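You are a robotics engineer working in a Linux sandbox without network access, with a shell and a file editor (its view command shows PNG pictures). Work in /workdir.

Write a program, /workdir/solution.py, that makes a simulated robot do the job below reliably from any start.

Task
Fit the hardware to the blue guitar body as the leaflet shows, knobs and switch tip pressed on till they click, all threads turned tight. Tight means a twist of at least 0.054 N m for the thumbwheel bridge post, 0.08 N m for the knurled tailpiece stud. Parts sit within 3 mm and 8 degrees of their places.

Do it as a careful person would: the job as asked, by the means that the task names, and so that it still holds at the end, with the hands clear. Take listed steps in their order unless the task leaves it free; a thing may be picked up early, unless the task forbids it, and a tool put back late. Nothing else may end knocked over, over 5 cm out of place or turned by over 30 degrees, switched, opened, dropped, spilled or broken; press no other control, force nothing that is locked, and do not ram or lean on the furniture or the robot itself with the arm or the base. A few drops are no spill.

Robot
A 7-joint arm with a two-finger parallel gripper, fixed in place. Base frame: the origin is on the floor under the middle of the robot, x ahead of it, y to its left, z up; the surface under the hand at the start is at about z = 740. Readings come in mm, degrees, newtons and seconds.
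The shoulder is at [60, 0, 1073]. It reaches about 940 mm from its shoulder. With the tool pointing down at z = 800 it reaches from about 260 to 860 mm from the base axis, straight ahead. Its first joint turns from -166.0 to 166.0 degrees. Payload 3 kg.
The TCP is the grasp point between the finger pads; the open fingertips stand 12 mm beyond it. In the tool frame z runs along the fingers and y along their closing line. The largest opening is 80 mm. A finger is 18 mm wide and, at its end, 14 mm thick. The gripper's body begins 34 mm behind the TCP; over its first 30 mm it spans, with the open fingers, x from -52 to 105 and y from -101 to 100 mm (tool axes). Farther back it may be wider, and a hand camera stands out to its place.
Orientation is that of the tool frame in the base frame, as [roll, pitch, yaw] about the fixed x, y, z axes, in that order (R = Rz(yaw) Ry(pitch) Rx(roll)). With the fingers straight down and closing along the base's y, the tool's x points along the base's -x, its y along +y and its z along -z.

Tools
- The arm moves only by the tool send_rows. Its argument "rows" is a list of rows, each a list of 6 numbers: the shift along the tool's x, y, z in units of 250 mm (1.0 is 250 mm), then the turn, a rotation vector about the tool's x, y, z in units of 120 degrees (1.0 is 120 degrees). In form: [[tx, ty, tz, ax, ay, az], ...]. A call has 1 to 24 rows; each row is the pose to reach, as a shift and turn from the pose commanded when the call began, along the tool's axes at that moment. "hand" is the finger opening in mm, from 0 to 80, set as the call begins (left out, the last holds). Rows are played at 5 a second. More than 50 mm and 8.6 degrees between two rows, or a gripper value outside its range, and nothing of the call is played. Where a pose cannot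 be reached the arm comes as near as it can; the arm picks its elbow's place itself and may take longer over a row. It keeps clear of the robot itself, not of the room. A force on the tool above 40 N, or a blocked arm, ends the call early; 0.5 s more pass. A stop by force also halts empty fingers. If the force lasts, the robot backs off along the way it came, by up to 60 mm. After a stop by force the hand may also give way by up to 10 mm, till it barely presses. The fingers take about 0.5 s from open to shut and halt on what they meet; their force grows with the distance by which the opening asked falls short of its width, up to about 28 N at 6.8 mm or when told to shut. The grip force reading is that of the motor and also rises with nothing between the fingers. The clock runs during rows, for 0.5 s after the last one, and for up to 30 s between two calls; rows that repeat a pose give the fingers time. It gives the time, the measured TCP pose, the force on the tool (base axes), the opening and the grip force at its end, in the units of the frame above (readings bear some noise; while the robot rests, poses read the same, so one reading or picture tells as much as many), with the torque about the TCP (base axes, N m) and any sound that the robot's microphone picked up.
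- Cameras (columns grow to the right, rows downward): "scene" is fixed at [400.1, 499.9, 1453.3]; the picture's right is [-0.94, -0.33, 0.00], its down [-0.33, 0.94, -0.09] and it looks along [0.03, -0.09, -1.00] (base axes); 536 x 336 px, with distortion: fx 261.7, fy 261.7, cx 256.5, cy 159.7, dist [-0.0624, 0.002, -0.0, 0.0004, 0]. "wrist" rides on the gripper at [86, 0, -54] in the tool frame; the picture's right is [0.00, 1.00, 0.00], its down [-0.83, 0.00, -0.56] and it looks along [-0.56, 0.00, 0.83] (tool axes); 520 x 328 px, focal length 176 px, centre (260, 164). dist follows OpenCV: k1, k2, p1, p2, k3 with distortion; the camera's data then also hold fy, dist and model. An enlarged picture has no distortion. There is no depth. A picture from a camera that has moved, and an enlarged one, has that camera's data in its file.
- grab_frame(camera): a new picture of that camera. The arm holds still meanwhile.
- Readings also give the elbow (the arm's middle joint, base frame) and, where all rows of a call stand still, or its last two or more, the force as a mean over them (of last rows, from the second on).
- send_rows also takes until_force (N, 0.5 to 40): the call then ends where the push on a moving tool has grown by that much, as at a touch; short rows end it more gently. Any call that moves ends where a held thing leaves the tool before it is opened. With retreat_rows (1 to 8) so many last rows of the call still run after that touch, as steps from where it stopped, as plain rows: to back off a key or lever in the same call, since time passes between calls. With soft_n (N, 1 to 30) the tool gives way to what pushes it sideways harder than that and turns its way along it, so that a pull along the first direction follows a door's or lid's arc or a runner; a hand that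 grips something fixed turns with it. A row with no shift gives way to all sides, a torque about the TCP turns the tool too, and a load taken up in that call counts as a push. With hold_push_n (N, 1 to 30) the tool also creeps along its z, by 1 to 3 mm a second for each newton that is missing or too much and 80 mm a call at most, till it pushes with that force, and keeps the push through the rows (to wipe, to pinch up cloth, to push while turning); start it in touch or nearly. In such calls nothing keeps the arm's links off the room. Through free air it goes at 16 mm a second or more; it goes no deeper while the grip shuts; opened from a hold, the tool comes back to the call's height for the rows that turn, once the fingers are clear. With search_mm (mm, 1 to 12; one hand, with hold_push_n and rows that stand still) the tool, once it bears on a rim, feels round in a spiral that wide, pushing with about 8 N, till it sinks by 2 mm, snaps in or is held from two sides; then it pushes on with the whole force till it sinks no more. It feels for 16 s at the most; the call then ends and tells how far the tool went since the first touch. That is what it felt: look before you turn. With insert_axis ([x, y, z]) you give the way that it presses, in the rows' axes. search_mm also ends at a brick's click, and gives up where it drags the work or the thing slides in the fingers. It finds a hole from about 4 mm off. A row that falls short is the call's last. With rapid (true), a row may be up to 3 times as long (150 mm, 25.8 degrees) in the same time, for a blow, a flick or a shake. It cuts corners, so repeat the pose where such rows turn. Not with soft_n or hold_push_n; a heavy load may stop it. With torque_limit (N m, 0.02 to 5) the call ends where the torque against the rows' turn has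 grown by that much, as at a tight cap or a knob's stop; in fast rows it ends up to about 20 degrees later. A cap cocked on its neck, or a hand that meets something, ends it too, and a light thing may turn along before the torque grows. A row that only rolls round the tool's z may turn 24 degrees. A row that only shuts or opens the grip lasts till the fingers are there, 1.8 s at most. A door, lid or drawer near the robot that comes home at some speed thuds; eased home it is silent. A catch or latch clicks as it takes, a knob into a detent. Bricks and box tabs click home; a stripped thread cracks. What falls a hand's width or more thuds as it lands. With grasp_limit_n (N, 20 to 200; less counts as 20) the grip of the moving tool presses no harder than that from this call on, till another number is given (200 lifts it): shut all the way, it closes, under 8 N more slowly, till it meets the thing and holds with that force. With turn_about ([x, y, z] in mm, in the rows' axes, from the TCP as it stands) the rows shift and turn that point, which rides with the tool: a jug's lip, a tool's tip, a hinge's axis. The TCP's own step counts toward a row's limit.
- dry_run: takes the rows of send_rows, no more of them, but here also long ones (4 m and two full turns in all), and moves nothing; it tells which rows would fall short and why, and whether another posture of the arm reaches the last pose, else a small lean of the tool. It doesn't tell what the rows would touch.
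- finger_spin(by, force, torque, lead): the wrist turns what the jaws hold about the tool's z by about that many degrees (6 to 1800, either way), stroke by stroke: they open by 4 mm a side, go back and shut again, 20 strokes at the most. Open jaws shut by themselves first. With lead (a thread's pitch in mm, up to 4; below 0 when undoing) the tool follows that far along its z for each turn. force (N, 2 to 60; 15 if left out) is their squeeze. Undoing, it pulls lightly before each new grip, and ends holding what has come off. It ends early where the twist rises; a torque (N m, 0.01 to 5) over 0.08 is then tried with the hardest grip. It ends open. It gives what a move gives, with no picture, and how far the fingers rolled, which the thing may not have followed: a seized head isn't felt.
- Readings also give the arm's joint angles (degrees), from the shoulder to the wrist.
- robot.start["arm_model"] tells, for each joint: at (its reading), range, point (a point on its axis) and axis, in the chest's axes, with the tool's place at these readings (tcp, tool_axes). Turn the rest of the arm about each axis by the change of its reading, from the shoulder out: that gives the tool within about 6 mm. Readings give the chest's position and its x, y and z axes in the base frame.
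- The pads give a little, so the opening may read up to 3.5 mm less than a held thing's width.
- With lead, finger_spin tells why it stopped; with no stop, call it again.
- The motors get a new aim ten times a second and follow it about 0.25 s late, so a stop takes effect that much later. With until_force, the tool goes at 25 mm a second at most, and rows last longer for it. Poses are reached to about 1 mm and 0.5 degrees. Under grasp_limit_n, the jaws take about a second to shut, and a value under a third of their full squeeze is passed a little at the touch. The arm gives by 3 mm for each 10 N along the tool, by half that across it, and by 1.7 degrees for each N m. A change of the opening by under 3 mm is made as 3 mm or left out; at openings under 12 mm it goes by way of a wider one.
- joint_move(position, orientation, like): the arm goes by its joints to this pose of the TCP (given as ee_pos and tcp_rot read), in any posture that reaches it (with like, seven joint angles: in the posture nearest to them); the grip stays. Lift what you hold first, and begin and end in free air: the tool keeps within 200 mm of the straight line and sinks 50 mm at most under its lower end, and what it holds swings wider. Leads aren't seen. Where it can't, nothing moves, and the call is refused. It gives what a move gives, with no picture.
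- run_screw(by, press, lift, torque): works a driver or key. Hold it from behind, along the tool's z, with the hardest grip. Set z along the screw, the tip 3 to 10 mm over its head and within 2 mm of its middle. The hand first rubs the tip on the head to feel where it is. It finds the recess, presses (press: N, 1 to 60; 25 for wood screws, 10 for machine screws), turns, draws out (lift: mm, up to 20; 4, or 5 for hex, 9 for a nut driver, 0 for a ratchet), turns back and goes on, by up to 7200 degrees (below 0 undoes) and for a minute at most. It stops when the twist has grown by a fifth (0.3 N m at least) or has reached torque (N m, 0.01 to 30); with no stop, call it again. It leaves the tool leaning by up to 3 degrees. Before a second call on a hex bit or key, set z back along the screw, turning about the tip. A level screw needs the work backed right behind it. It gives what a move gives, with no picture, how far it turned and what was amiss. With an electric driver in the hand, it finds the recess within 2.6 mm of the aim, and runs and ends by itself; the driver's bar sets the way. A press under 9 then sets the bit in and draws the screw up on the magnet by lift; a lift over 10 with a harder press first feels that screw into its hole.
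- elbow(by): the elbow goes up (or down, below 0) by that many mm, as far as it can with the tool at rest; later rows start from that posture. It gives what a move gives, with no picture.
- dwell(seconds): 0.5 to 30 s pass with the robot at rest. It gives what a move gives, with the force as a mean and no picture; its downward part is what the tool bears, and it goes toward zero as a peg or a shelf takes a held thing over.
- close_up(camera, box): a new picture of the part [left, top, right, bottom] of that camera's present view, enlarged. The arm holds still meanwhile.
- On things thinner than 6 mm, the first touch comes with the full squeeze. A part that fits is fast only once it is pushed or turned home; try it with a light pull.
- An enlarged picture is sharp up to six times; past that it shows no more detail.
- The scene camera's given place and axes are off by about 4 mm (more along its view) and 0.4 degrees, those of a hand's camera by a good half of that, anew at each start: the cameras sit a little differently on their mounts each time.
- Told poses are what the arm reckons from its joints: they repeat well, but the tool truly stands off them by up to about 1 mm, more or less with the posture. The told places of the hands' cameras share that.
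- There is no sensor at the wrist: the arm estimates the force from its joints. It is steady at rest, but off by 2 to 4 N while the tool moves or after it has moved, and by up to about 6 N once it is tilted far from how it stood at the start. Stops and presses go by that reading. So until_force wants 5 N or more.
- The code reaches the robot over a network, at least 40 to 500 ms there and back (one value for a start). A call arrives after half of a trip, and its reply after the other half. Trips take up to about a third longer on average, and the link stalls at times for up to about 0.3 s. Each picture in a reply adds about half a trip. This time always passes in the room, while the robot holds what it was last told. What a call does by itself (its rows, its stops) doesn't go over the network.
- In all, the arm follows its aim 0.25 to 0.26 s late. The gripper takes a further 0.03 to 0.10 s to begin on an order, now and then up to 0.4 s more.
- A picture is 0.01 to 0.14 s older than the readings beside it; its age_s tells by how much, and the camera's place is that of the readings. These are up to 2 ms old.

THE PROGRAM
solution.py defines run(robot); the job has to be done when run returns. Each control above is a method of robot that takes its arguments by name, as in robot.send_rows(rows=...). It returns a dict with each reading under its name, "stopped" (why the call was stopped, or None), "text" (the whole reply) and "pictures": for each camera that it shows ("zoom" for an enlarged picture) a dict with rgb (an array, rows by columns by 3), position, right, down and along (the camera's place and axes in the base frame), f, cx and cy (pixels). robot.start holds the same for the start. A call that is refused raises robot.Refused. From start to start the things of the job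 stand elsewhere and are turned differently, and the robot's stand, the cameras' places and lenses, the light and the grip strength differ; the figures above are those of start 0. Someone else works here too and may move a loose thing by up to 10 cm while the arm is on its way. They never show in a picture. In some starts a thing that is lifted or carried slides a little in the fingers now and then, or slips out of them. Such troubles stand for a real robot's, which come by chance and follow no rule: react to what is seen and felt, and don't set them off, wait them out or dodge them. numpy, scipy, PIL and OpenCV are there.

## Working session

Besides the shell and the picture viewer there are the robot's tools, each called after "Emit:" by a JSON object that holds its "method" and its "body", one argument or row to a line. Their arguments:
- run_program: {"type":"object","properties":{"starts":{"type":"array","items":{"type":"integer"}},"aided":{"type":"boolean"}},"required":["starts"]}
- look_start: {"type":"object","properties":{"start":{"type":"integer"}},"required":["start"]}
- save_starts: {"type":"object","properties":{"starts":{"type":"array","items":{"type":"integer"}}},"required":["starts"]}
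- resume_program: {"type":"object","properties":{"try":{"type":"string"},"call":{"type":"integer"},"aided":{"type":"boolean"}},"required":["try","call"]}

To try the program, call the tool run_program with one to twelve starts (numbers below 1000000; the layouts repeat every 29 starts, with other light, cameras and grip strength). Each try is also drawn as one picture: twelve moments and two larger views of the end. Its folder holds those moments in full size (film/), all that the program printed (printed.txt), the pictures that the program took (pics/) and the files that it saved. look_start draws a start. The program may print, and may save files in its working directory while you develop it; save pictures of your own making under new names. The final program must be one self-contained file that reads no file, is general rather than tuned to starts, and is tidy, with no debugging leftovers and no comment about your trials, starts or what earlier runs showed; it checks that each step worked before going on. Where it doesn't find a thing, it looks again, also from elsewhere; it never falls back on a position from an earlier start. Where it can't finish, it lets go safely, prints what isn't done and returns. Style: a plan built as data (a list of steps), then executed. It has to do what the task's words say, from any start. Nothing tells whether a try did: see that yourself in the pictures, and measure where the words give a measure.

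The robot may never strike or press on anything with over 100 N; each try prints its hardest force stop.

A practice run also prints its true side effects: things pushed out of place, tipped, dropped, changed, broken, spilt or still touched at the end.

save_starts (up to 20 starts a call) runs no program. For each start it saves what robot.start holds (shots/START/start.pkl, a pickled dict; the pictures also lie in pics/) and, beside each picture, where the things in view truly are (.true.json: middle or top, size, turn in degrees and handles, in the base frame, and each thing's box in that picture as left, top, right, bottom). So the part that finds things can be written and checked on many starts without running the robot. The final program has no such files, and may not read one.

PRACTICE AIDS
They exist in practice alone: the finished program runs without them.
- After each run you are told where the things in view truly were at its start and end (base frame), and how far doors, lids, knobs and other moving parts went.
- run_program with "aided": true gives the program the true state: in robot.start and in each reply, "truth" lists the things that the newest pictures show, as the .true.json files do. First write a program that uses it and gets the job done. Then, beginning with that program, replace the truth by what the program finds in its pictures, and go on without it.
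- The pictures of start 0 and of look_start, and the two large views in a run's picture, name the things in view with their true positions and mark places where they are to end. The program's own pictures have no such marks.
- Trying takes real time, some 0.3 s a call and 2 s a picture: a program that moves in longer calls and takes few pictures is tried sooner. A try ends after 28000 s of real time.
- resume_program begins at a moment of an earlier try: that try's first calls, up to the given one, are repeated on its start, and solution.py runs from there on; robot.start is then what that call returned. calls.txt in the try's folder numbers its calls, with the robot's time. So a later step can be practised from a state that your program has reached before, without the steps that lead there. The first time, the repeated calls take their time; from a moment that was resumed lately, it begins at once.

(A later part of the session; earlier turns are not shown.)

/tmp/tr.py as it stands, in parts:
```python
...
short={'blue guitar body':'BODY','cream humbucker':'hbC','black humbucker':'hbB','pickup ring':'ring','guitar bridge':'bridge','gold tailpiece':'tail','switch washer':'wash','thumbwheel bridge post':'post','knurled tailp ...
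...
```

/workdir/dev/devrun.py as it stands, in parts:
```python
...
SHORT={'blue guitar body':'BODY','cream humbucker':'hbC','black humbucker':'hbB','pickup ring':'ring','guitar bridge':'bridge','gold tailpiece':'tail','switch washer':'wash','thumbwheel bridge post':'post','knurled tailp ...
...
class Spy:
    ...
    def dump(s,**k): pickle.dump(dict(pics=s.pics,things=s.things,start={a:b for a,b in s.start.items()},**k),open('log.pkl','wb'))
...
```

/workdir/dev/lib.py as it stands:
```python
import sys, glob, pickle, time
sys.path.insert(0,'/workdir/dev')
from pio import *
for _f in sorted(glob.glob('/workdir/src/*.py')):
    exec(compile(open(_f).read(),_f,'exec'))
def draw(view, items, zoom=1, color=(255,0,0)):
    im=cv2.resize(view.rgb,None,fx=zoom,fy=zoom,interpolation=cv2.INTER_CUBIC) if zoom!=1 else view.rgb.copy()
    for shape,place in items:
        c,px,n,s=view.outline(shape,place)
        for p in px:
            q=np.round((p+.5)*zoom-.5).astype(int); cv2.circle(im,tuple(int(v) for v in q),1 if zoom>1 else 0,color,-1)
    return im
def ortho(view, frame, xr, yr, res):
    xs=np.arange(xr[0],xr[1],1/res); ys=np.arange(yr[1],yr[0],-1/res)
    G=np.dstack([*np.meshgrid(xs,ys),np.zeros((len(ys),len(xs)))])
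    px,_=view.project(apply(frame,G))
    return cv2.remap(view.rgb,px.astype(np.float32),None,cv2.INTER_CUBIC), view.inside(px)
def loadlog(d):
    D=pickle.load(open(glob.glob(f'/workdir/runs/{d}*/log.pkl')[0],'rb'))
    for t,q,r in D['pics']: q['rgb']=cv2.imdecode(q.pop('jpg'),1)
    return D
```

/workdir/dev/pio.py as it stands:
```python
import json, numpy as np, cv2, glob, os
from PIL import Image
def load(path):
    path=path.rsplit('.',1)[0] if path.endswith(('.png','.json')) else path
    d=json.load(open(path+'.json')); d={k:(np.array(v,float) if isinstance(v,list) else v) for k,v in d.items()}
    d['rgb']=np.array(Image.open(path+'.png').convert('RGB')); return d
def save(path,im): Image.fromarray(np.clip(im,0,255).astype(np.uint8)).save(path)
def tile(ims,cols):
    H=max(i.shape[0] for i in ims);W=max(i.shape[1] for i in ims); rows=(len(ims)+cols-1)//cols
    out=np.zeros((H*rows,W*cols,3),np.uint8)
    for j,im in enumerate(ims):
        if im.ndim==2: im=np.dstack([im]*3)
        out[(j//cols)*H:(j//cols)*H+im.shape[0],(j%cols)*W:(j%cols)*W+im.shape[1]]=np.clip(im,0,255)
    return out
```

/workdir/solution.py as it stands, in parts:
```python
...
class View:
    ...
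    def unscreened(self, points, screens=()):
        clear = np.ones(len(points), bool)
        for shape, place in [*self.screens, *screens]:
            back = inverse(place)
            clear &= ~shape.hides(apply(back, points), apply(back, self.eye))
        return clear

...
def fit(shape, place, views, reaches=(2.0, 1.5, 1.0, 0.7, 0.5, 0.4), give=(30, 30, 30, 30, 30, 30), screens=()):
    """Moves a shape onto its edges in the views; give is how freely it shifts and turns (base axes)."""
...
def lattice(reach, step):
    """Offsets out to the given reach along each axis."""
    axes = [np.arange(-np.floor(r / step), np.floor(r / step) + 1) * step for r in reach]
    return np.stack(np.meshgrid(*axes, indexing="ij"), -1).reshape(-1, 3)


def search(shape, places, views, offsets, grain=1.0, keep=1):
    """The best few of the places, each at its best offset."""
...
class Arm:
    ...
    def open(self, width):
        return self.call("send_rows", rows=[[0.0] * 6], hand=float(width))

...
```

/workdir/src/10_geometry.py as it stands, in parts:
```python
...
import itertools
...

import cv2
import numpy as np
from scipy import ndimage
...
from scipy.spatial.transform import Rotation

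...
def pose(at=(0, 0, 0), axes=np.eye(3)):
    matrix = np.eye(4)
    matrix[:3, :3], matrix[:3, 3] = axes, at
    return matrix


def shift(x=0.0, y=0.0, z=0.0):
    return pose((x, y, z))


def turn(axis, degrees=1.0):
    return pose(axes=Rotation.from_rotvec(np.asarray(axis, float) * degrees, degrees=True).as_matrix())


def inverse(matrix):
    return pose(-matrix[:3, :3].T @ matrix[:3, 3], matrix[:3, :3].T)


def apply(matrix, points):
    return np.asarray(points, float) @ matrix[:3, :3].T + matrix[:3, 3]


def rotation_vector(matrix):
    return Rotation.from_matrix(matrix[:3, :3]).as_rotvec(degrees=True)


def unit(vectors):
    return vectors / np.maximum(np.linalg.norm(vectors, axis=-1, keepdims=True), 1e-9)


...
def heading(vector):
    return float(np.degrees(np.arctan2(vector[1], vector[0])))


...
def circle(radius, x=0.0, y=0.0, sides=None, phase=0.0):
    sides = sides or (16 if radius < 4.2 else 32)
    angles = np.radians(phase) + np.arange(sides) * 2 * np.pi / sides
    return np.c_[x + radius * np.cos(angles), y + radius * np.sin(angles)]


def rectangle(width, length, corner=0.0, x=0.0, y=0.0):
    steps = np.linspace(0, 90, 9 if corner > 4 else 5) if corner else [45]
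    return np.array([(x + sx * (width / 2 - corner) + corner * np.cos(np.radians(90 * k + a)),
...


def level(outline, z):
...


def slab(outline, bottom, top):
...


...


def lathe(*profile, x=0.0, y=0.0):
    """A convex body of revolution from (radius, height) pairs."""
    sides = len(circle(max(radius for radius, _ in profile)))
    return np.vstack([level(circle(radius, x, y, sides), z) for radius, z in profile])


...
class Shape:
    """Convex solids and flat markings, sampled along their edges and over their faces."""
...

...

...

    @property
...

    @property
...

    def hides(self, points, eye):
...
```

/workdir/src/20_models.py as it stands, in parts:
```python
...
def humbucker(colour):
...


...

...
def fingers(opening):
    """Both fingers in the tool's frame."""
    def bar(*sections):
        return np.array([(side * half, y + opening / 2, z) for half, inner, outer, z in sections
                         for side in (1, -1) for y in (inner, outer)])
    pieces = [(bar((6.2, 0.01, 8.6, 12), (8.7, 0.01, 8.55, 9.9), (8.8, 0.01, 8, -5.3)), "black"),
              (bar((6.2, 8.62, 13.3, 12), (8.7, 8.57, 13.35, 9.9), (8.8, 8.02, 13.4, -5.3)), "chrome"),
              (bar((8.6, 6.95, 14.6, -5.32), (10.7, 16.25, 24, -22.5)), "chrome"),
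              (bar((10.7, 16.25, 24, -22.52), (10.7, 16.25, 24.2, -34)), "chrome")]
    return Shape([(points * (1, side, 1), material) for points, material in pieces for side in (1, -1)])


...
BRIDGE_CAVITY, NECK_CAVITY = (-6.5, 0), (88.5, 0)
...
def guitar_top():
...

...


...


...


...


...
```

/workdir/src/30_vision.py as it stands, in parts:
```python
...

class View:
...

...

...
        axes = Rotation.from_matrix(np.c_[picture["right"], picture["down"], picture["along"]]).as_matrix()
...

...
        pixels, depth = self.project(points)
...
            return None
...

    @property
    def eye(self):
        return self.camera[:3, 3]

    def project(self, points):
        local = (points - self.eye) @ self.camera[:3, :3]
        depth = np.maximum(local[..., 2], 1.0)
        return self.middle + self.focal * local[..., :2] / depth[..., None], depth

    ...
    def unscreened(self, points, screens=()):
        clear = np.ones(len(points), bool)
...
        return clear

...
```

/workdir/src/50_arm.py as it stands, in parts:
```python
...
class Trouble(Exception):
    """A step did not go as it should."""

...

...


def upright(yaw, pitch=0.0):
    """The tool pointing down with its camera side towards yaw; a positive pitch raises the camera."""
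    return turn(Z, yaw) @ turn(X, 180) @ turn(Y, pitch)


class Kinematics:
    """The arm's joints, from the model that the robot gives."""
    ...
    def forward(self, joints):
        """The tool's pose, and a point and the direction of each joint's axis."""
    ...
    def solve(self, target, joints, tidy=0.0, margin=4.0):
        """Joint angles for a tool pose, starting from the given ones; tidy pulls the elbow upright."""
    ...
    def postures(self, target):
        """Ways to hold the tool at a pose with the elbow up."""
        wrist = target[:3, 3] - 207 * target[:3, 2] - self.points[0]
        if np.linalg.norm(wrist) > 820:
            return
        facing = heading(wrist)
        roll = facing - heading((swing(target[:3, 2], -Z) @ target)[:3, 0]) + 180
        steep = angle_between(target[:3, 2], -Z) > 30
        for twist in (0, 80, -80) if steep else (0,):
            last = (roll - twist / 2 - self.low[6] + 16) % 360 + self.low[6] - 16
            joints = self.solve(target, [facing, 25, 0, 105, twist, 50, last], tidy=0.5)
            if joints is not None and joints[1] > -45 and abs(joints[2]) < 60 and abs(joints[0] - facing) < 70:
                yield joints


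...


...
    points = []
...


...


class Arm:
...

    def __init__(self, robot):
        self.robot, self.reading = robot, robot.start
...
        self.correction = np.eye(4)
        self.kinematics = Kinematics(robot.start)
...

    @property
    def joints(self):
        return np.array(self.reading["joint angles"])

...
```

View /tmp/o.png

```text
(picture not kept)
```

```bash
cd /workdir
python - <<'E'
import re
p='src/10_geometry.py'; s=open(p).read()
s=s.replace('''import itertools

import cv2
import numpy as np
from scipy import ndimage
from scipy.spatial import ConvexHull
''','''import itertools
from dataclasses import dataclass

import cv2
import numpy as np
from scipy import ndimage
from scipy.spatial import ConvexHull, Delaunay
''')
s=s.replace('''def lathe(*profile''','''def box(centre, *reach):
    """The corners of a box that reaches so far along each axis."""
    return centre + np.array(list(itertools.product(*[(-r, r) for r in reach])), float)


def lathe(*profile''')
s+='''

@dataclass(eq=False)
class Thing:
    """A shape at a place."""

    shape: Shape
    place: np.ndarray
    name: str = ""

    @property
    def centre(self):
        return apply(self.place, self.shape.centre)

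    @property
    def corners(self):
        return apply(self.place, self.shape.corners)

    def hides(self, points, eye):
        if not (np.linalg.norm(np.cross(unit(eye - points), self.centre - points), axis=1) < self.shape.radius).any():
            return np.zeros(len(points), bool)
        back = inverse(self.place)
        return self.shape.hides(apply(back, points), apply(back, eye))
'''
open(p,'w').write(s)
p='src/20_models.py'; s=open(p).read()
s+='''

GUITAR_OUTLINE = np.array([
    (-216, 5), (-213, 50), (-207, 80), (-197, 104), (-180, 128), (-155, 146), (-130, 154), (-105, 156), (-80, 153),
    (-50, 142), (-20, 127), (10, 114), (35, 105), (50, 103), (65, 106), (100, 116), (130, 122), (160, 125), (185, 121),
    (205, 112), (215, 101), (216, 91), (210, 84), (185, 75), (168, 65), (161, 52), (167, 38), (168, 29), (143, 29),
    (119, 29), (119, -29), (136, -29), (152, -29), (141, -44), (137, -54), (141, -63), (155, -75), (175, -84),
    (184, -93), (181, -104), (170, -113), (150, -119), (130, -121), (107, -119), (80, -112), (55, -107), (40, -106),
    (25, -110), (5, -122), (-20, -137), (-50, -148), (-80, -155), (-105, -157), (-130, -154), (-155, -144),
    (-180, -123), (-197, -96), (-208, -65), (-214, -30)], float)
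GUITAR_HEIGHT = 44


def guitar_body():
    contour = GUITAR_OUTLINE.astype(np.float32)
    triangles = [corners for corners in GUITAR_OUTLINE[Delaunay(GUITAR_OUTLINE).simplices]
                 if cv2.pointPolygonTest(contour, tuple(corners.mean(0)), True) > 0.01]
    solids = [(slab(corners, -GUITAR_HEIGHT, 0), "blue") for corners in triangles]
    solids.append((slab(rectangle(73, 58, x=155.5), -GUITAR_HEIGHT, -16), "bare wood"))
    cavities = [(level(rectangle(40, 72, x=x), 0), Z, "bare wood") for x, _ in (BRIDGE_CAVITY, NECK_CAVITY)]
    return Shape(solids, cavities, spacing=4.1)


def bridge_board():
    holes = [(level(circle(radius, x, -20), 17), Z, "black") for x, radius in ((-51, 2.7), (-17, 2.7), (17, 4.3), (51, 4.3))]
    return Shape([(slab(rectangle(150, 280, 8), 0, 9), "walnut"), (slab(rectangle(135, 26, y=-20), 9, 17), "maple"),
                  (slab(rectangle(100, 30, y=70), 9, 17), "walnut")], holes, spacing=2.9)


def pickup_board():
    return Shape([(slab(rectangle(150, 280, 8), 0, 9), "walnut"), (lathe((10, 9), (10, 17), x=-30, y=-108), "maple"),
                  (lathe((6, 17), (6, 21), x=-30, y=-108), "maple"), (lathe((1.7, 9), (1.7, 19), x=35, y=-108), "maple")],
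                 spacing=2.9)


def leaflet():
    """Its frame is under the middle of its lower edge, and it leans back towards +y."""
    sheet = [(x, y + depth, z) for x in (-212, 212) for y, z in ((0, 2), (150, 260)) for depth in (0, 3)]
    return Shape([(np.array(sheet, float), "paper")], spacing=4.1)
'''
open(p,'w').write(s)
p='src/30_vision.py'; s=open(p).read()
a=s.index('class View:'); b=s.index('    @property\n    def eye')
s=s[:a]+'''class View:
    """A picture with its camera, and the things that the hand puts in the line of sight."""

    def __init__(self, rgb, camera, focal, middle, screens=()):
        self.rgb, self.camera, self.focal, self.middle, self.screens = rgb, camera, focal, middle, list(screens)
        self.smooth = cv2.GaussianBlur(rgb.astype(np.float32), (0, 0), 0.8)
        self.size = np.array(rgb.shape[1::-1])

    @classmethod
    def of(cls, picture, correction=np.eye(4), screens=()):
        rgb, focal, middle = picture["rgb"], picture["f"], np.array([picture["cx"], picture["cy"]]) - 0.5
        if picture.get("dist") is not None:
            lens, ideal = (np.array([[focal, 0, middle[0]], [0, f, middle[1]], [0, 0, 1]]) for f in (picture["fy"], focal))
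            rgb = cv2.undistort(rgb, lens, np.asarray(picture["dist"], float), None, ideal)
        axes = Rotation.from_matrix(np.c_[picture["right"], picture["down"], picture["along"]]).as_matrix()
        return cls(rgb, pose(picture["position"], axes) @ correction, focal, middle, screens)

    def cropped(self, points, scale):
        """The part of the view round some points, at no more than scale pixels per mm."""
        pixels, depth = self.project(points)
        low, high = np.clip([pixels.min(0), pixels.max(0) + 1], 0, self.size).astype(int)
        zoom = min(1.0, scale * depth.mean() / self.focal)
        if ((high - low) * zoom < 4).any():
            return None
        rgb = cv2.resize(self.rgb[low[1]:high[1], low[0]:high[0]], None, fx=zoom, fy=zoom, interpolation=cv2.INTER_AREA)
        return View(rgb, self.camera, self.focal * zoom, (self.middle - low + 0.5) * zoom - 0.5, self.screens)

'''+s[b:]
s=s.replace('''        for shape, place in [*self.screens, *screens]:
            back = inverse(place)
            clear &= ~shape.hides(apply(back, points), apply(back, self.eye))
''','''        for thing in [*self.screens, *screens]:
            clear &= ~thing.hides(points, self.eye)
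''')
open(p,'w').write(s)
E
cat > src/40_bench.py <<'E'


# ---------------------------------------------------------------------------
# The bench as a map of heights, to keep the arm clear of what stands there.
# ---------------------------------------------------------------------------

class Relief:
    """The height of the highest thing over each square millimetre."""

    ORIGIN, SIZE = np.array([-500, -1200]), np.array([1800, 2400])

    def __init__(self, things, floor):
        self.heights = np.full(self.SIZE[::-1], floor, np.float32)
        self.widened = {0: self.heights}
        for thing in things:
            for solid in thing.shape.solids:
                self.add(solid, thing.place)

    def cells(self, points):
        return np.clip(np.round(points[..., :2] - self.ORIGIN).astype(np.int32), 0, self.SIZE - 1)

    def add(self, solid, place):
        corners = apply(place, solid.points)
        cells = self.cells(corners)
        low, high = cells.min(0), cells.max(0) + 1
        patch = self.heights[low[1]:high[1], low[0]:high[0]]
        covered = cv2.fillConvexPoly(np.zeros(patch.shape, np.uint8), cv2.convexHull((cells - low).astype(np.int32)), 1)
        x, y = np.ix_(*[np.arange(a, b) + origin for a, b, origin in zip(low, high, self.ORIGIN)])
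        top = np.full(patch.shape, corners[:, 2].max())
        for plane in solid.planes @ inverse(place):
            if 0.15 < plane[2] < 0.99999:
                top = np.minimum(top, (-plane[3] - plane[0] * x.T - plane[1] * y.T) / plane[2])
        np.maximum(patch, top, out=patch, where=covered > 0, casting="unsafe")

    def under(self, points, margin=0):
        """The greatest height within a margin round each point."""
        if margin not in self.widened:
            form = cv2.MORPH_ELLIPSE if margin < 6 else cv2.MORPH_RECT
            self.widened[margin] = cv2.dilate(self.heights, cv2.getStructuringElement(form, (2 * margin + 1,) * 2))
        cells = self.cells(points)
        return self.widened[margin][cells[..., 1], cells[..., 0]]

    def gap(self, points, margin=0):
        """How high the lowest of the points (last axis but one) is over the map."""
        return (points[..., 2] - self.under(points, margin)).min(-1)

    def in_sight(self, points, eye):
        steps = np.arange(4, 200, 3.0)[:, None] * unit(eye - points)[:, None]
        return self.gap(points[:, None] + steps) > 0


def surroundings(mat):
    """Room to keep out of, beside and behind the mat."""
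    width, depth = np.ptp(mat.shape.corners, axis=0)[:2]
    blocks = [slab(rectangle(width + 1200, 600, y=depth / 2 + 320), 0, 900)]
    for side, (distance, height) in itertools.product((-1, 1), ((60, 55), (140, 150))):
        blocks.append(slab(rectangle(600, depth + 100, x=side * (width / 2 + distance + 300)), 0, height))
    return Thing(Shape([(block, None) for block in blocks], spacing=200), mat.place)
E
python - <<'E'
p='/workdir/src/50_arm.py'; s=open(p).read()
a=s.index('class Arm:')
s=s[:a]+'''def finger_points(opening):
    """Points all over both fingers, in the tool's frame."""
    sections = np.array([(12, 6.2, 0, 13.3), (9.9, 8.8, 0, 13.4), (-5.3, 8.8, 0, 14.6), (-5.4, 8.8, 7, 14.6),
                         (-22.5, 10.7, 16.2, 24.2), (-34, 10.7, 16.2, 24.2)])
    heights = [12, 9.9, 6, 2, -2, -5.3, -9, -13, -17, -22.5, -28, -34]
    half, inner, outer = (np.interp(heights, *sections[::-1, [0, k]].T) for k in (1, 2, 3))
    return np.array([(x, side * (opening / 2 + y), z) for z, h, a, b in zip(heights, half, inner, outer)
                     for x in np.linspace(-h, h, 7) for y in np.linspace(a, b, 5) for side in (1, -1)])


def hand_points():
    """Points over the gripper's body and its camera, in the tool's frame."""
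    points = []
    for half, profile in ((101, [(-33, -105), (-33, -34), (33, -34), (33, -105)]),
                          (60, [(-52, -135), (-52, -46), (-33, -46)]),
                          (60, [(33, -38), (88, -46), (105, -56), (105, -105)])):
        for a, b in zip(profile, profile[1:]):
            line = np.linspace(a, b, int(np.hypot(*np.subtract(a, b)) / 10) + 2)
            points += [(x, y, z) for x, z in line for y in np.linspace(-half, half, half // 5 + 1)]
    return np.array(points + [(x, y, z) for x in (-33, 0, 33) for y in (-101, 101) for z in range(-44, -105, -10)])


HAND_POINTS = hand_points()
PALM = Shape([(slab(rectangle(66, 202), -40, -34), None)], spacing=50)


class Arm:
    """Moves the tool clear of the bench's things, and takes pictures."""

    def __init__(self, robot):
        self.robot, self.reading = robot, robot.start
        self.lens = View.of(robot.start["pictures"]["wrist"])
        self.mount = inverse(self.tool) @ self.lens.camera
        self.correction = np.eye(4)
        self.kinematics = Kinematics(robot.start)
        self.held = None

    @property
    def joints(self):
        return np.array(self.reading["joint angles"])

    @property
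    def tool(self):
        return pose(self.reading["ee_pos"],
                    Rotation.from_euler("xyz", self.reading["tcp_rot"], degrees=True).as_matrix())

    @property
    def width(self):
        return max(self.reading["width"], 0.0)

    @property
    def load(self):
        """The held part where it is now."""
        return Thing(self.held.shape, self.tool @ self.held.place, self.held.name)

    def call(self, control, **arguments):
        """Runs a control, and notices when the held part is lost in it."""
        before = self.width
        try:
            self.reading = getattr(self.robot, control)(**arguments)
        except self.robot.Refused as refusal:
            raise Trouble(f"{control} was refused: {refusal}") from None
        if self.held and (self.width < before - 2.5 or self.width < 0.7):
            lost, self.held = self.load, None
            raise Dropped(lost)
        return self.reading

    @staticmethod
    def line(start, end, stride=45.0, sweep=8.0):
        """Evenly spaced poses from start (left out) to end."""
        offset, rotation = end[:3, 3] - start[:3, 3], rotation_vector(inverse(start) @ end)
        count = int(max(1, np.ceil(np.linalg.norm(offset) / stride), np.ceil(np.linalg.norm(rotation) / sweep)))
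        return [pose(offset * k / count) @ start @ turn(rotation, k / count) for k in range(1, count + 1)]

    def follow(self, poses, **options):
        """Plays the poses as rows, and tells whether that was cut short."""
        for first in range(0, len(poses), 24):
            steps = [inverse(self.tool) @ target for target in poses[first:first + 24]]
            rows = [[*map(float, step[:3, 3] / 250), *map(float, rotation_vector(step) / 120)] for step in steps]
            if self.call("send_rows", rows=rows, **options)["stopped"]:
                return True
        return False

    def slide(self, target, stride=30.0, **options):
        self.follow(self.line(self.tool, target, stride), **options)
        self.expect(target)

    def feel(self, target, stride=2.0, force=6.0):
        """Moves gently towards a pose, and tells whether it touched something."""
        return self.follow(self.line(self.tool, target, stride), until_force=force)

    def expect(self, target):
        error = inverse(target) @ self.tool
        if np.linalg.norm(error[:3, 3]) > 6 or np.linalg.norm(rotation_vector(error)) > 4:
            raise Trouble(f"the arm fell short ({self.reading['stopped']})")

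    def grip(self, opening):
        self.call("send_rows", rows=[[0.0] * 6], hand=float(np.clip(opening, 0, 80)))

    def clear(self, relief, joints, room=0.0):
        """Whether the hand, what it holds and the forearm stay over the relief in a posture."""
        tool, pivots, _ = self.kinematics.forward(joints)
        links = np.vstack([np.linspace(tool[:3, 3] - 165 * tool[:3, 2], tool[:3, 3] - 215 * tool[:3, 2], 3),
                           np.linspace(pivots[4], pivots[3], 8)])
        if relief.gap(links, 50) < 60:
            return False
        points = [HAND_POINTS, box(np.zeros(3), 9, self.width / 2 + 14, 12), box(np.zeros(3), 9, self.width / 2, 12)]
        if self.held:
            points.append(apply(self.held.place, self.held.shape.at[::7]))
        return not room or relief.gap(apply(tool, np.vstack(points)), 12) > room

    def posture(self, target, relief, room=0.0):
        """The nearest safe posture for a tool pose, or None."""
        postures = [joints for joints in self.kinematics.postures(target) if self.clear(relief, joints, room)]
        return min(postures, key=lambda joints: np.abs(joints - self.joints).sum(), default=None)

    def route(self, target, joints, relief):
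        """Postures that lead to a pose at the lowest height at which the way is clear."""
        low = max(self.tool[2, 3], target[2, 3]) if not self.held else min(self.tool[2, 3], target[2, 3])
        for rise in (0, 15, 30, 45, 60, 80, 100, 130, 160, 200, 250, 320):
            start, end = (shift(z=max(low + rise - tool[2, 3], 0)) @ tool for tool in (self.tool, target))
            first, last = self.kinematics.solve(start, self.joints, margin=0), self.kinematics.solve(end, joints)
            if first is None or last is None:
                continue
            ways = [[first, last]]
            if self.held:
                about = heading(end[:3, 3] - self.kinematics.points[0]) - heading(start[:3, 3] - self.kinematics.points[0])
                over = pose(end[:3, 3], (turn(Z, about) @ start)[:3, :3])
                ways.insert(0, [first, self.kinematics.solve(over, first + about * np.eye(7)[0]), last])
            for way in ways:
                if all(stop is not None for stop in way) and all(
                        self.clear(relief, between, 8 if self.held else 15) for a, b in zip(way, way[1:])
                        for between in np.linspace(a, b, int(np.abs(b - a).max() / 4) + 2)):
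                    return start, way, end
        raise Trouble("there is no clear way")

    def travel(self, target, joints, relief):
        """Goes up, across and down to a pose. A held part is taken across slowly."""
        start, way, end = self.route(target, joints, relief)
        if start[2, 3] > self.tool[2, 3] + 1:
            self.slide(start)
        if len(way) == 3:
            first = way.pop(0)
            distance = np.linalg.norm(end[:3, 3] - start[:3, 3])
            count = int(max(distance / 28, np.abs(way[0] - first).max() / 3.5)) + 2
            self.follow([self.kinematics.forward(between)[0] for between in np.linspace(first, way[0], count)[1:]])
        hops = int(np.abs(way[1] - way[0])[:4].max() / 60) + 1
        for stop in np.linspace(*way, hops + 1)[1:-1]:
            self.swing_to(self.kinematics.forward(stop)[0], stop)
        self.swing_to(end, way[1])
        if end[2, 3] > target[2, 3] + 0.5:
            self.slide(target)

    def swing_to(self, target, joints):
        angles = Rotation.from_matrix(target[:3, :3]).as_euler("xyz", degrees=True)
        self.call("joint_move", position=target[:3, 3].tolist(), orientation=angles.tolist(), like=joints.tolist())
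        self.expect(target)

    def pixels(self, tool, points):
        self.lens.camera = tool @ self.mount @ self.correction
        return self.lens.project(np.asarray(points, float))[0]

    def picture(self, points=None):
        """A hand camera picture, enlarged round the given points."""
        self.call("dwell", seconds=0.5)
        screens = [Thing(fingers(round(self.width, 1)), self.tool), Thing(PALM, self.tool)]
        screens += [self.load] if self.held else []
        if points is None:
            return View.of(self.robot.grab_frame(camera="wrist")["pictures"]["wrist"], self.correction, screens)
        pixels = np.clip(self.pixels(self.tool, points), 0, self.lens.size)
        half = np.clip((np.ptp(pixels, axis=0) / self.lens.size).max(), 1 / 6, 0.98) * self.lens.size / 2
        middle = np.clip((pixels.min(0) + pixels.max(0)) / 2, half, self.lens.size - half)
        frame = [int(round(v)) for v in (*(middle - half), *(middle + half))]
        return View.of(self.robot.close_up(camera="wrist", box=frame)["pictures"]["zoom"], self.correction, screens)

    def with_eye(self, eye, attitude):
        """The tool pose of the given attitude that has the camera at an eye point."""
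        return pose(eye - apply(attitude, self.mount[:3, 3]), attitude[:3, :3])

    def look_from(self, eye, points, relief):
        """A picture of the points from an eye point, or from as near to it as the arm gets."""
        inward = unit((self.kinematics.points[0] - eye) * (1, 1, 0))
        for back, up in ((0, 0), (40, 0), (0, 60), (90, 0), (90, 60), (150, 30), (220, 60), (-80, 40)):
            options = []
            for yaw, pitch in itertools.product(range(0, 360, 10), (15, 34, 50)):
                tool = self.with_eye(eye + back * inward + up * Z, upright(yaw, pitch))
                pixels = self.pixels(tool, points)
                beyond = max(-pixels.min(), (pixels - self.lens.size * (1, 0.66)).max(), 0)
                spread = np.sqrt(np.prod(np.maximum(np.ptp(pixels, axis=0), (np.ptp(pixels, axis=0) / self.lens.size).max()
                                                    * self.lens.size)) / cv2.contourArea(cv2.convexHull(np.float32(pixels))))
                effort = np.linalg.norm(rotation_vector(inverse(self.tool) @ tool))
                options.append((beyond / 100 + spread + effort / 600, tool))
            options.sort(key=lambda option: option[0])
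            for _, tool in options[:24]:
                joints = self.posture(tool, relief, 15)
                if joints is not None:
                    self.travel(tool, joints, relief)
                    return self.picture(points)
        raise Trouble("the camera cannot get there")
'''
s=s.replace('''def upright(yaw''','''class Dropped(Trouble):
    """A part has left the fingers."""

    def __init__(self, part):
        super().__init__(f"the {part.name} slipped out of the fingers")
        self.part = part


def upright(yaw''')
s=s.replace("abs(joints[2]) < 60 and abs(joints[0] - facing) < 70:","joints[1] > -45 and abs(joints[2]) < 60 and abs(joints[0] - facing) < 70:")
open(p,'w').write(s)
p='/workdir/src/20_models.py'; s=open(p).read()
s=s.replace('def fingers(opening):','@functools.lru_cache(maxsize=64)\ndef fingers(opening):')
open(p,'w').write(s)
p='/workdir/src/10_geometry.py'; s=open(p).read()
s=s.replace('import itertools\n','import functools\nimport itertools\n',1)
open(p,'w').write(s)
E
cat > /tmp/a.py <<'E'
exec(open('/workdir/dev/lib.py').read())
for f in (guitar_body,bridge_board,pickup_board,leaflet,guitar_top,lambda:fingers(30)):
    t=time.time(); s=f(); print(len(s.solids),len(s.at),round(time.time()-t,2))
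G=Thing(guitar_body(),pose((450,380,784))@turn(Z,-44))
mat=Thing(Shape([(slab(rectangle(1000,600),-1,0),'mat')],spacing=100),pose((500,440,740))@turn(Z,-44))
t=time.time(); R=Relief([G,surroundings(mat),Thing(guitar_top(),G.place),Thing(leaflet(),G.place@shift(30,235,-44)),Thing(bridge_board(),G.place@shift(-340,0,-44)),Thing(humbucker('cream'),G.place@shift(340,0,-40)@turn(X,20))],740); print(time.time()-t)
for m in (2,12,50): t=time.time(); R.under(np.zeros((1,3)),m); print(m,time.time()-t)
save('/tmp/o.png',np.clip((R.heights[600:2300:2,400:1700:2]-740)*3,0,255).astype(np.uint8))
E
python /tmp/a.py
```

```text
58 1249 0.22
3 1292 0.02
4 1148 0.02
1 712 0.01
10 2012 0.04
8 722 0.01
0.14091753959655762
2 0.01473093032836914
12 0.02272510528564453
50 0.04555106163024902
```

View /tmp/o.png

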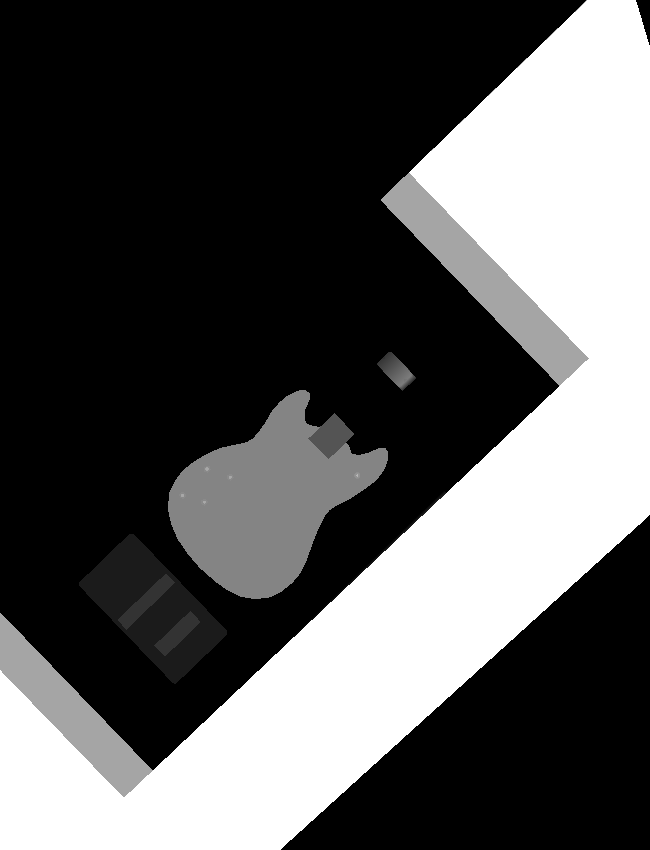

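```bash
cd /workdir; python - <<'E'
p='src/40_bench.py'; s=open(p).read()
s=s.replace('''        cells = self.cells(corners)
        low, high = cells.min(0), cells.max(0) + 1
''','''        cells = np.round(corners[:, :2] - self.ORIGIN)
        low, high = self.cells(corners).min(0), self.cells(corners).max(0) + 1
''')
open(p,'w').write(s)
E
cat > dev/collect2.py <<'E'
def calibrate(a):
    V=[]
    for w in (0,30):
        a.grip(w); v=a.picture(apply(a.tool,box(np.array([0,0,-3]),10,w/2+20,17))); v.camera=a.mount; v.screens=[]; V.append((v,fingers(a.width)))
    T=search(V[0][1],[np.eye(4)],[V[0][0]],lattice((7,7,7),.4),.5)[0]
    T=fit(V[0][1],T,[V[0][0]],give=(9,9,9,.01,.01,.01)); T2=fit(V[1][1],T,[V[1][0]],give=(9,9,9,.01,.01,.01),reaches=(.7,.5,.4))
    print('fingers',T[:3,3].round(2),T2[:3,3].round(2))
    a.correction=inverse(a.mount)@inverse(pose((T[:3,3]+T2[:3,3])/2))@a.mount
def run(robot):
    robot=Spy(robot); a=Arm(robot)
    try: run2(robot,a)
    finally: robot.dump(corr=a.correction,mount=a.mount); print(len(robot.things),'things',a.reading['t'])
def run2(robot,a):
    b=[t for t in robot.things if t['name']=='BODY'][0]
    B=pose([*b['centre'][:2],784])@turn(Z,b['yaw'])@shift(0,3); yaw=b['yaw'] if (B[:3,1]@B[:3,3])>0 else b['yaw']-180
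    F=pose([*b['centre'][:2],740])@turn(Z,round(yaw/45)*45)
    R=Relief([Thing(guitar_body(),B),Thing(guitar_top(),B),Thing(leaflet(),F@shift(40,215)),Thing(Shape([(slab(rectangle(2000,300,y=560),0,900),None)],spacing=200),F)],765)
    def attempt(f,*x):
        try: return f(*x)
        except Trouble as e: print(robot.tag if isinstance(robot.tag,str) else robot.tag[1]['name'],e)
    robot.tag='over'; a.look_from(apply(F,[0,0,450]),apply(F,box(np.array([20,140,0]),560,260,0)),R)
    for s in (-1,1): robot.tag='half'; a.picture(apply(F,box(np.array([s*270,70,0]),290,200,0)))
    robot.tag='fing'; calibrate(a); a.grip(80)
    robot.tag='body'
    for x in (-90,60): a.look_from(apply(B,[x,-20,190]),apply(B,box(np.array([x/2-10,-20,0]),130,100,0)),R)
    for side in (1,-1):
        for k,y in enumerate(range(-190,230,100)):
            robot.tag='tile%d'%side; attempt(a.look_from,apply(F,[side*(360+(25 if k%2 else -25)),y-20,300]),apply(F,box(np.array([side*345,y,15]),160,100,0)),R)
        if side>0:
            w=[t for t in robot.things if t['name']=='wash'][0]
        for t in sorted(robot.things,key=lambda t:apply(inverse(F),t['centre'])[1]):
            c=np.array(t['centre'])
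            if t['name'] in('BODY','leaf','bb','pb') or t['name'] not in SHORT.values() or apply(inverse(F),c)[0]*side<0 or abs(apply(inverse(F),c)[0])>520: continue
            robot.tag=('part',t); h=max(t['size'])/2+8; pts=box(c,h*.85,h*.85,8); now=heading(a.tool[:3,0])
            opts=[]
            for yw,pitch in itertools.product(range(0,360,20),(0,20,40)):
                A=upright(yw,pitch); f=turn(Z,yw); eyes=[c+apply(f,[35-pitch*1.2,s*70,135]) for s in(1,-1)]
                seen=np.mean([R0.in_sight(box(c,6,6,0),e) for R0 in [robot.__dict__.setdefault('R0',None) or Relief([Thing(guitar_body(),B)],740)] for e in eyes if not robot.__dict__.update(R0=R0)])
                opts.append((abs((yw-now+180)%360-180)/90+pitch/10+5*(1-seen),[a.with_eye(e,A) for e in eyes]))
            for _,Ts in sorted(opts,key=lambda o:o[0]):
                Q=[a.posture(T,R,12) for T in Ts]
                if all(q is not None for q in Q):
                    try:
                        a.travel(Ts[0],Q[0],R); a.picture(pts); a.slide(Ts[1]); a.picture(pts)
                    except Trouble as e: print(t['name'],e)
                    break
            else: print('no view',t['name'])
E
cat src/*.py dev/devrun.py dev/collect2.py > solution.py; python -c "import solution"
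```

```text
(no output)
```

Emit:
{"method": "run_program", "body": {
  "starts": [0,6],
  "aided": true
}}

```text
start 0: the program ran to its end; ended at 205 s after 156 calls; force stops 0; side effects: none; picture: runs/013_start0/film.png
truly, at the start (base frame, mm): blue guitar body middle [457.0, 379.0, 771.0], turned -44.0 degrees; cream humbucker middle [638.0, 144.0, 763.0], turned -45.0 degrees; pickup ring middle [719.0, 226.0, 752.0], turned -45.0 degrees; black humbucker middle [708.0, 111.0, 763.0], turned 25.0 degrees; pickup ring middle [814.0, 160.0, 752.0], turned -171.0 degrees; guitar bridge middle [353.0, 666.0, 746.0], turned 177.0 degrees; gold tailpiece middle [232.0, 738.0, 755.0], turned -142.0 degrees; switch washer middle [590.0, 88.0, 758.0], turned -45.0 degrees; thumbwheel bridge post middle [172.0, 455.0, 752.0], turned 22.0 degrees; knurled tailpiece stud middle [232.0, 646.0, 761.0], turned -58.0 degrees; thumbwheel bridge post middle [238.0, 575.0, 758.0], turned 71.0 degrees; knurled tailpiece stud middle [118.0, 513.0, 761.0], turned -52.0 degrees; gold volume knob middle [65.0, 560.0, 756.0], turned -175.0 degrees; black tone knob middle [190.0, 509.0, 756.0], turned 28.0 degrees; gold volume knob middle [93.0, 611.0, 756.0], turned -37.0 degrees; black tone knob middle [155.0, 570.0, 756.0], turned -120.0 degrees
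truly, at the end (base frame, mm): blue guitar body middle [457.0, 379.0, 771.0], turned -44.0 degrees; cream humbucker middle [638.0, 144.0, 763.0], turned -45.0 degrees; pickup ring middle [719.0, 226.0, 752.0], turned -45.0 degrees; black humbucker middle [708.0, 111.0, 763.0], turned 25.0 degrees; pickup ring middle [814.0, 160.0, 752.0], turned -171.0 degrees; guitar bridge middle [353.0, 666.0, 746.0], turned 177.0 degrees; gold tailpiece middle [232.0, 738.0, 755.0], turned -142.0 degrees; switch washer middle [590.0, 88.0, 758.0], turned -45.0 degrees; thumbwheel bridge post middle [172.0, 455.0, 752.0], turned 22.0 degrees; knurled tailpiece stud middle [232.0, 646.0, 761.0], turned -58.0 degrees; thumbwheel bridge post middle [238.0, 575.0, 758.0], turned 71.0 degrees; gold volume knob middle [65.0, 560.0, 756.0], turned -175.0 degrees; black tone knob middle [190.0, 509.0, 756.0], turned 28.0 degrees; gold volume knob middle [93.0, 611.0, 756.0], turned -37.0 degrees; black tone knob middle [155.0, 570.0, 756.0], turned -120.0 degrees; bridge parts board middle [194.0, 613.0, 748.0], turned -46.0 degrees
fingers [-2.48  0.01  4.58] [-2.54  0.08  4.65]
16 things 203.9

start 6: the program ran to its end; ended at 204 s after 159 calls; force stops 0; side effects: none; picture: runs/013_start6/film.png
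truly, at the start (base frame, mm): blue guitar body middle [591.0, 385.0, 771.0], turned -50.0 degrees; cream humbucker middle [771.0, 111.0, 763.0], turned 47.0 degrees; pickup ring middle [825.0, 190.0, 752.0], turned -45.0 degrees; black humbucker middle [808.0, 22.0, 763.0], turned 76.0 degrees; pickup ring middle [677.0, 33.0, 752.0], turned 155.0 degrees; guitar bridge middle [402.0, 647.0, 761.0], turned 120.0 degrees; gold tailpiece middle [370.0, 683.0, 760.0], turned -51.0 degrees; switch washer middle [697.0, 53.0, 758.0], turned -45.0 degrees; thumbwheel bridge post middle [218.0, 471.0, 752.0], turned 137.0 degrees; knurled tailpiece stud middle [264.0, 565.0, 761.0], turned -14.0 degrees; thumbwheel bridge post middle [282.0, 511.0, 761.0], turned 32.0 degrees; knurled tailpiece stud middle [344.0, 720.0, 752.0], turned 169.0 degrees; gold volume knob middle [191.0, 554.0, 756.0], turned -5.0 degrees; black tone knob middle [230.0, 615.0, 751.0], turned 126.0 degrees; gold volume knob middle [312.0, 473.0, 756.0], turned 147.0 degrees; black tone knob middle [286.0, 639.0, 756.0], turned -53.0 degrees
truly, at the end (base frame, mm): blue guitar body middle [591.0, 385.0, 771.0], turned -50.0 degrees; cream humbucker middle [771.0, 111.0, 763.0], turned 47.0 degrees; pickup ring middle [825.0, 190.0, 752.0], turned -45.0 degrees; black humbucker middle [808.0, 22.0, 763.0], turned 76.0 degrees; pickup ring middle [677.0, 33.0, 752.0], turned 155.0 degrees; guitar bridge middle [402.0, 647.0, 761.0], turned 120.0 degrees; gold tailpiece middle [370.0, 683.0, 760.0], turned -51.0 degrees; switch washer middle [697.0, 53.0, 758.0], turned -45.0 degrees; thumbwheel bridge post middle [218.0, 471.0, 752.0], turned 137.0 degrees; knurled tailpiece stud middle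 [264.0, 565.0, 761.0], turned -14.0 degrees; thumbwheel bridge post middle [282.0, 511.0, 761.0], turned 32.0 degrees; knurled tailpiece stud middle [344.0, 720.0, 752.0], turned 169.0 degrees; gold volume knob middle [191.0, 554.0, 756.0], turned -5.0 degrees; black tone knob middle [230.0, 615.0, 751.0], turned 126.0 degrees; gold volume knob middle [312.0, 473.0, 756.0], turned 147.0 degrees; black tone knob middle [286.0, 639.0, 756.0], turned -53.0 degrees
fingers [-0.29  0.4   1.1 ] [-0.46  0.37  1.24]
16 things 203.7
```

```bash
cd /workdir; cat > /tmp/a.py <<'E'
exec(open('/workdir/dev/lib.py').read())
D=loadlog('013_start6'); print(len(D['pics']))
ims=[q['rgb'] for t,q,r in D['pics'] if isinstance(t,str) and t!='fing']+[q['rgb'] for t,q,r in D['pics'] if not isinstance(t,str)][0:30:2][:13]
save('/tmp/o.png',tile([cv2.resize(i,None,fx=.75,fy=.75,interpolation=cv2.INTER_AREA) for i in ims],4))
E
python /tmp/a.py
```

```text
47
```

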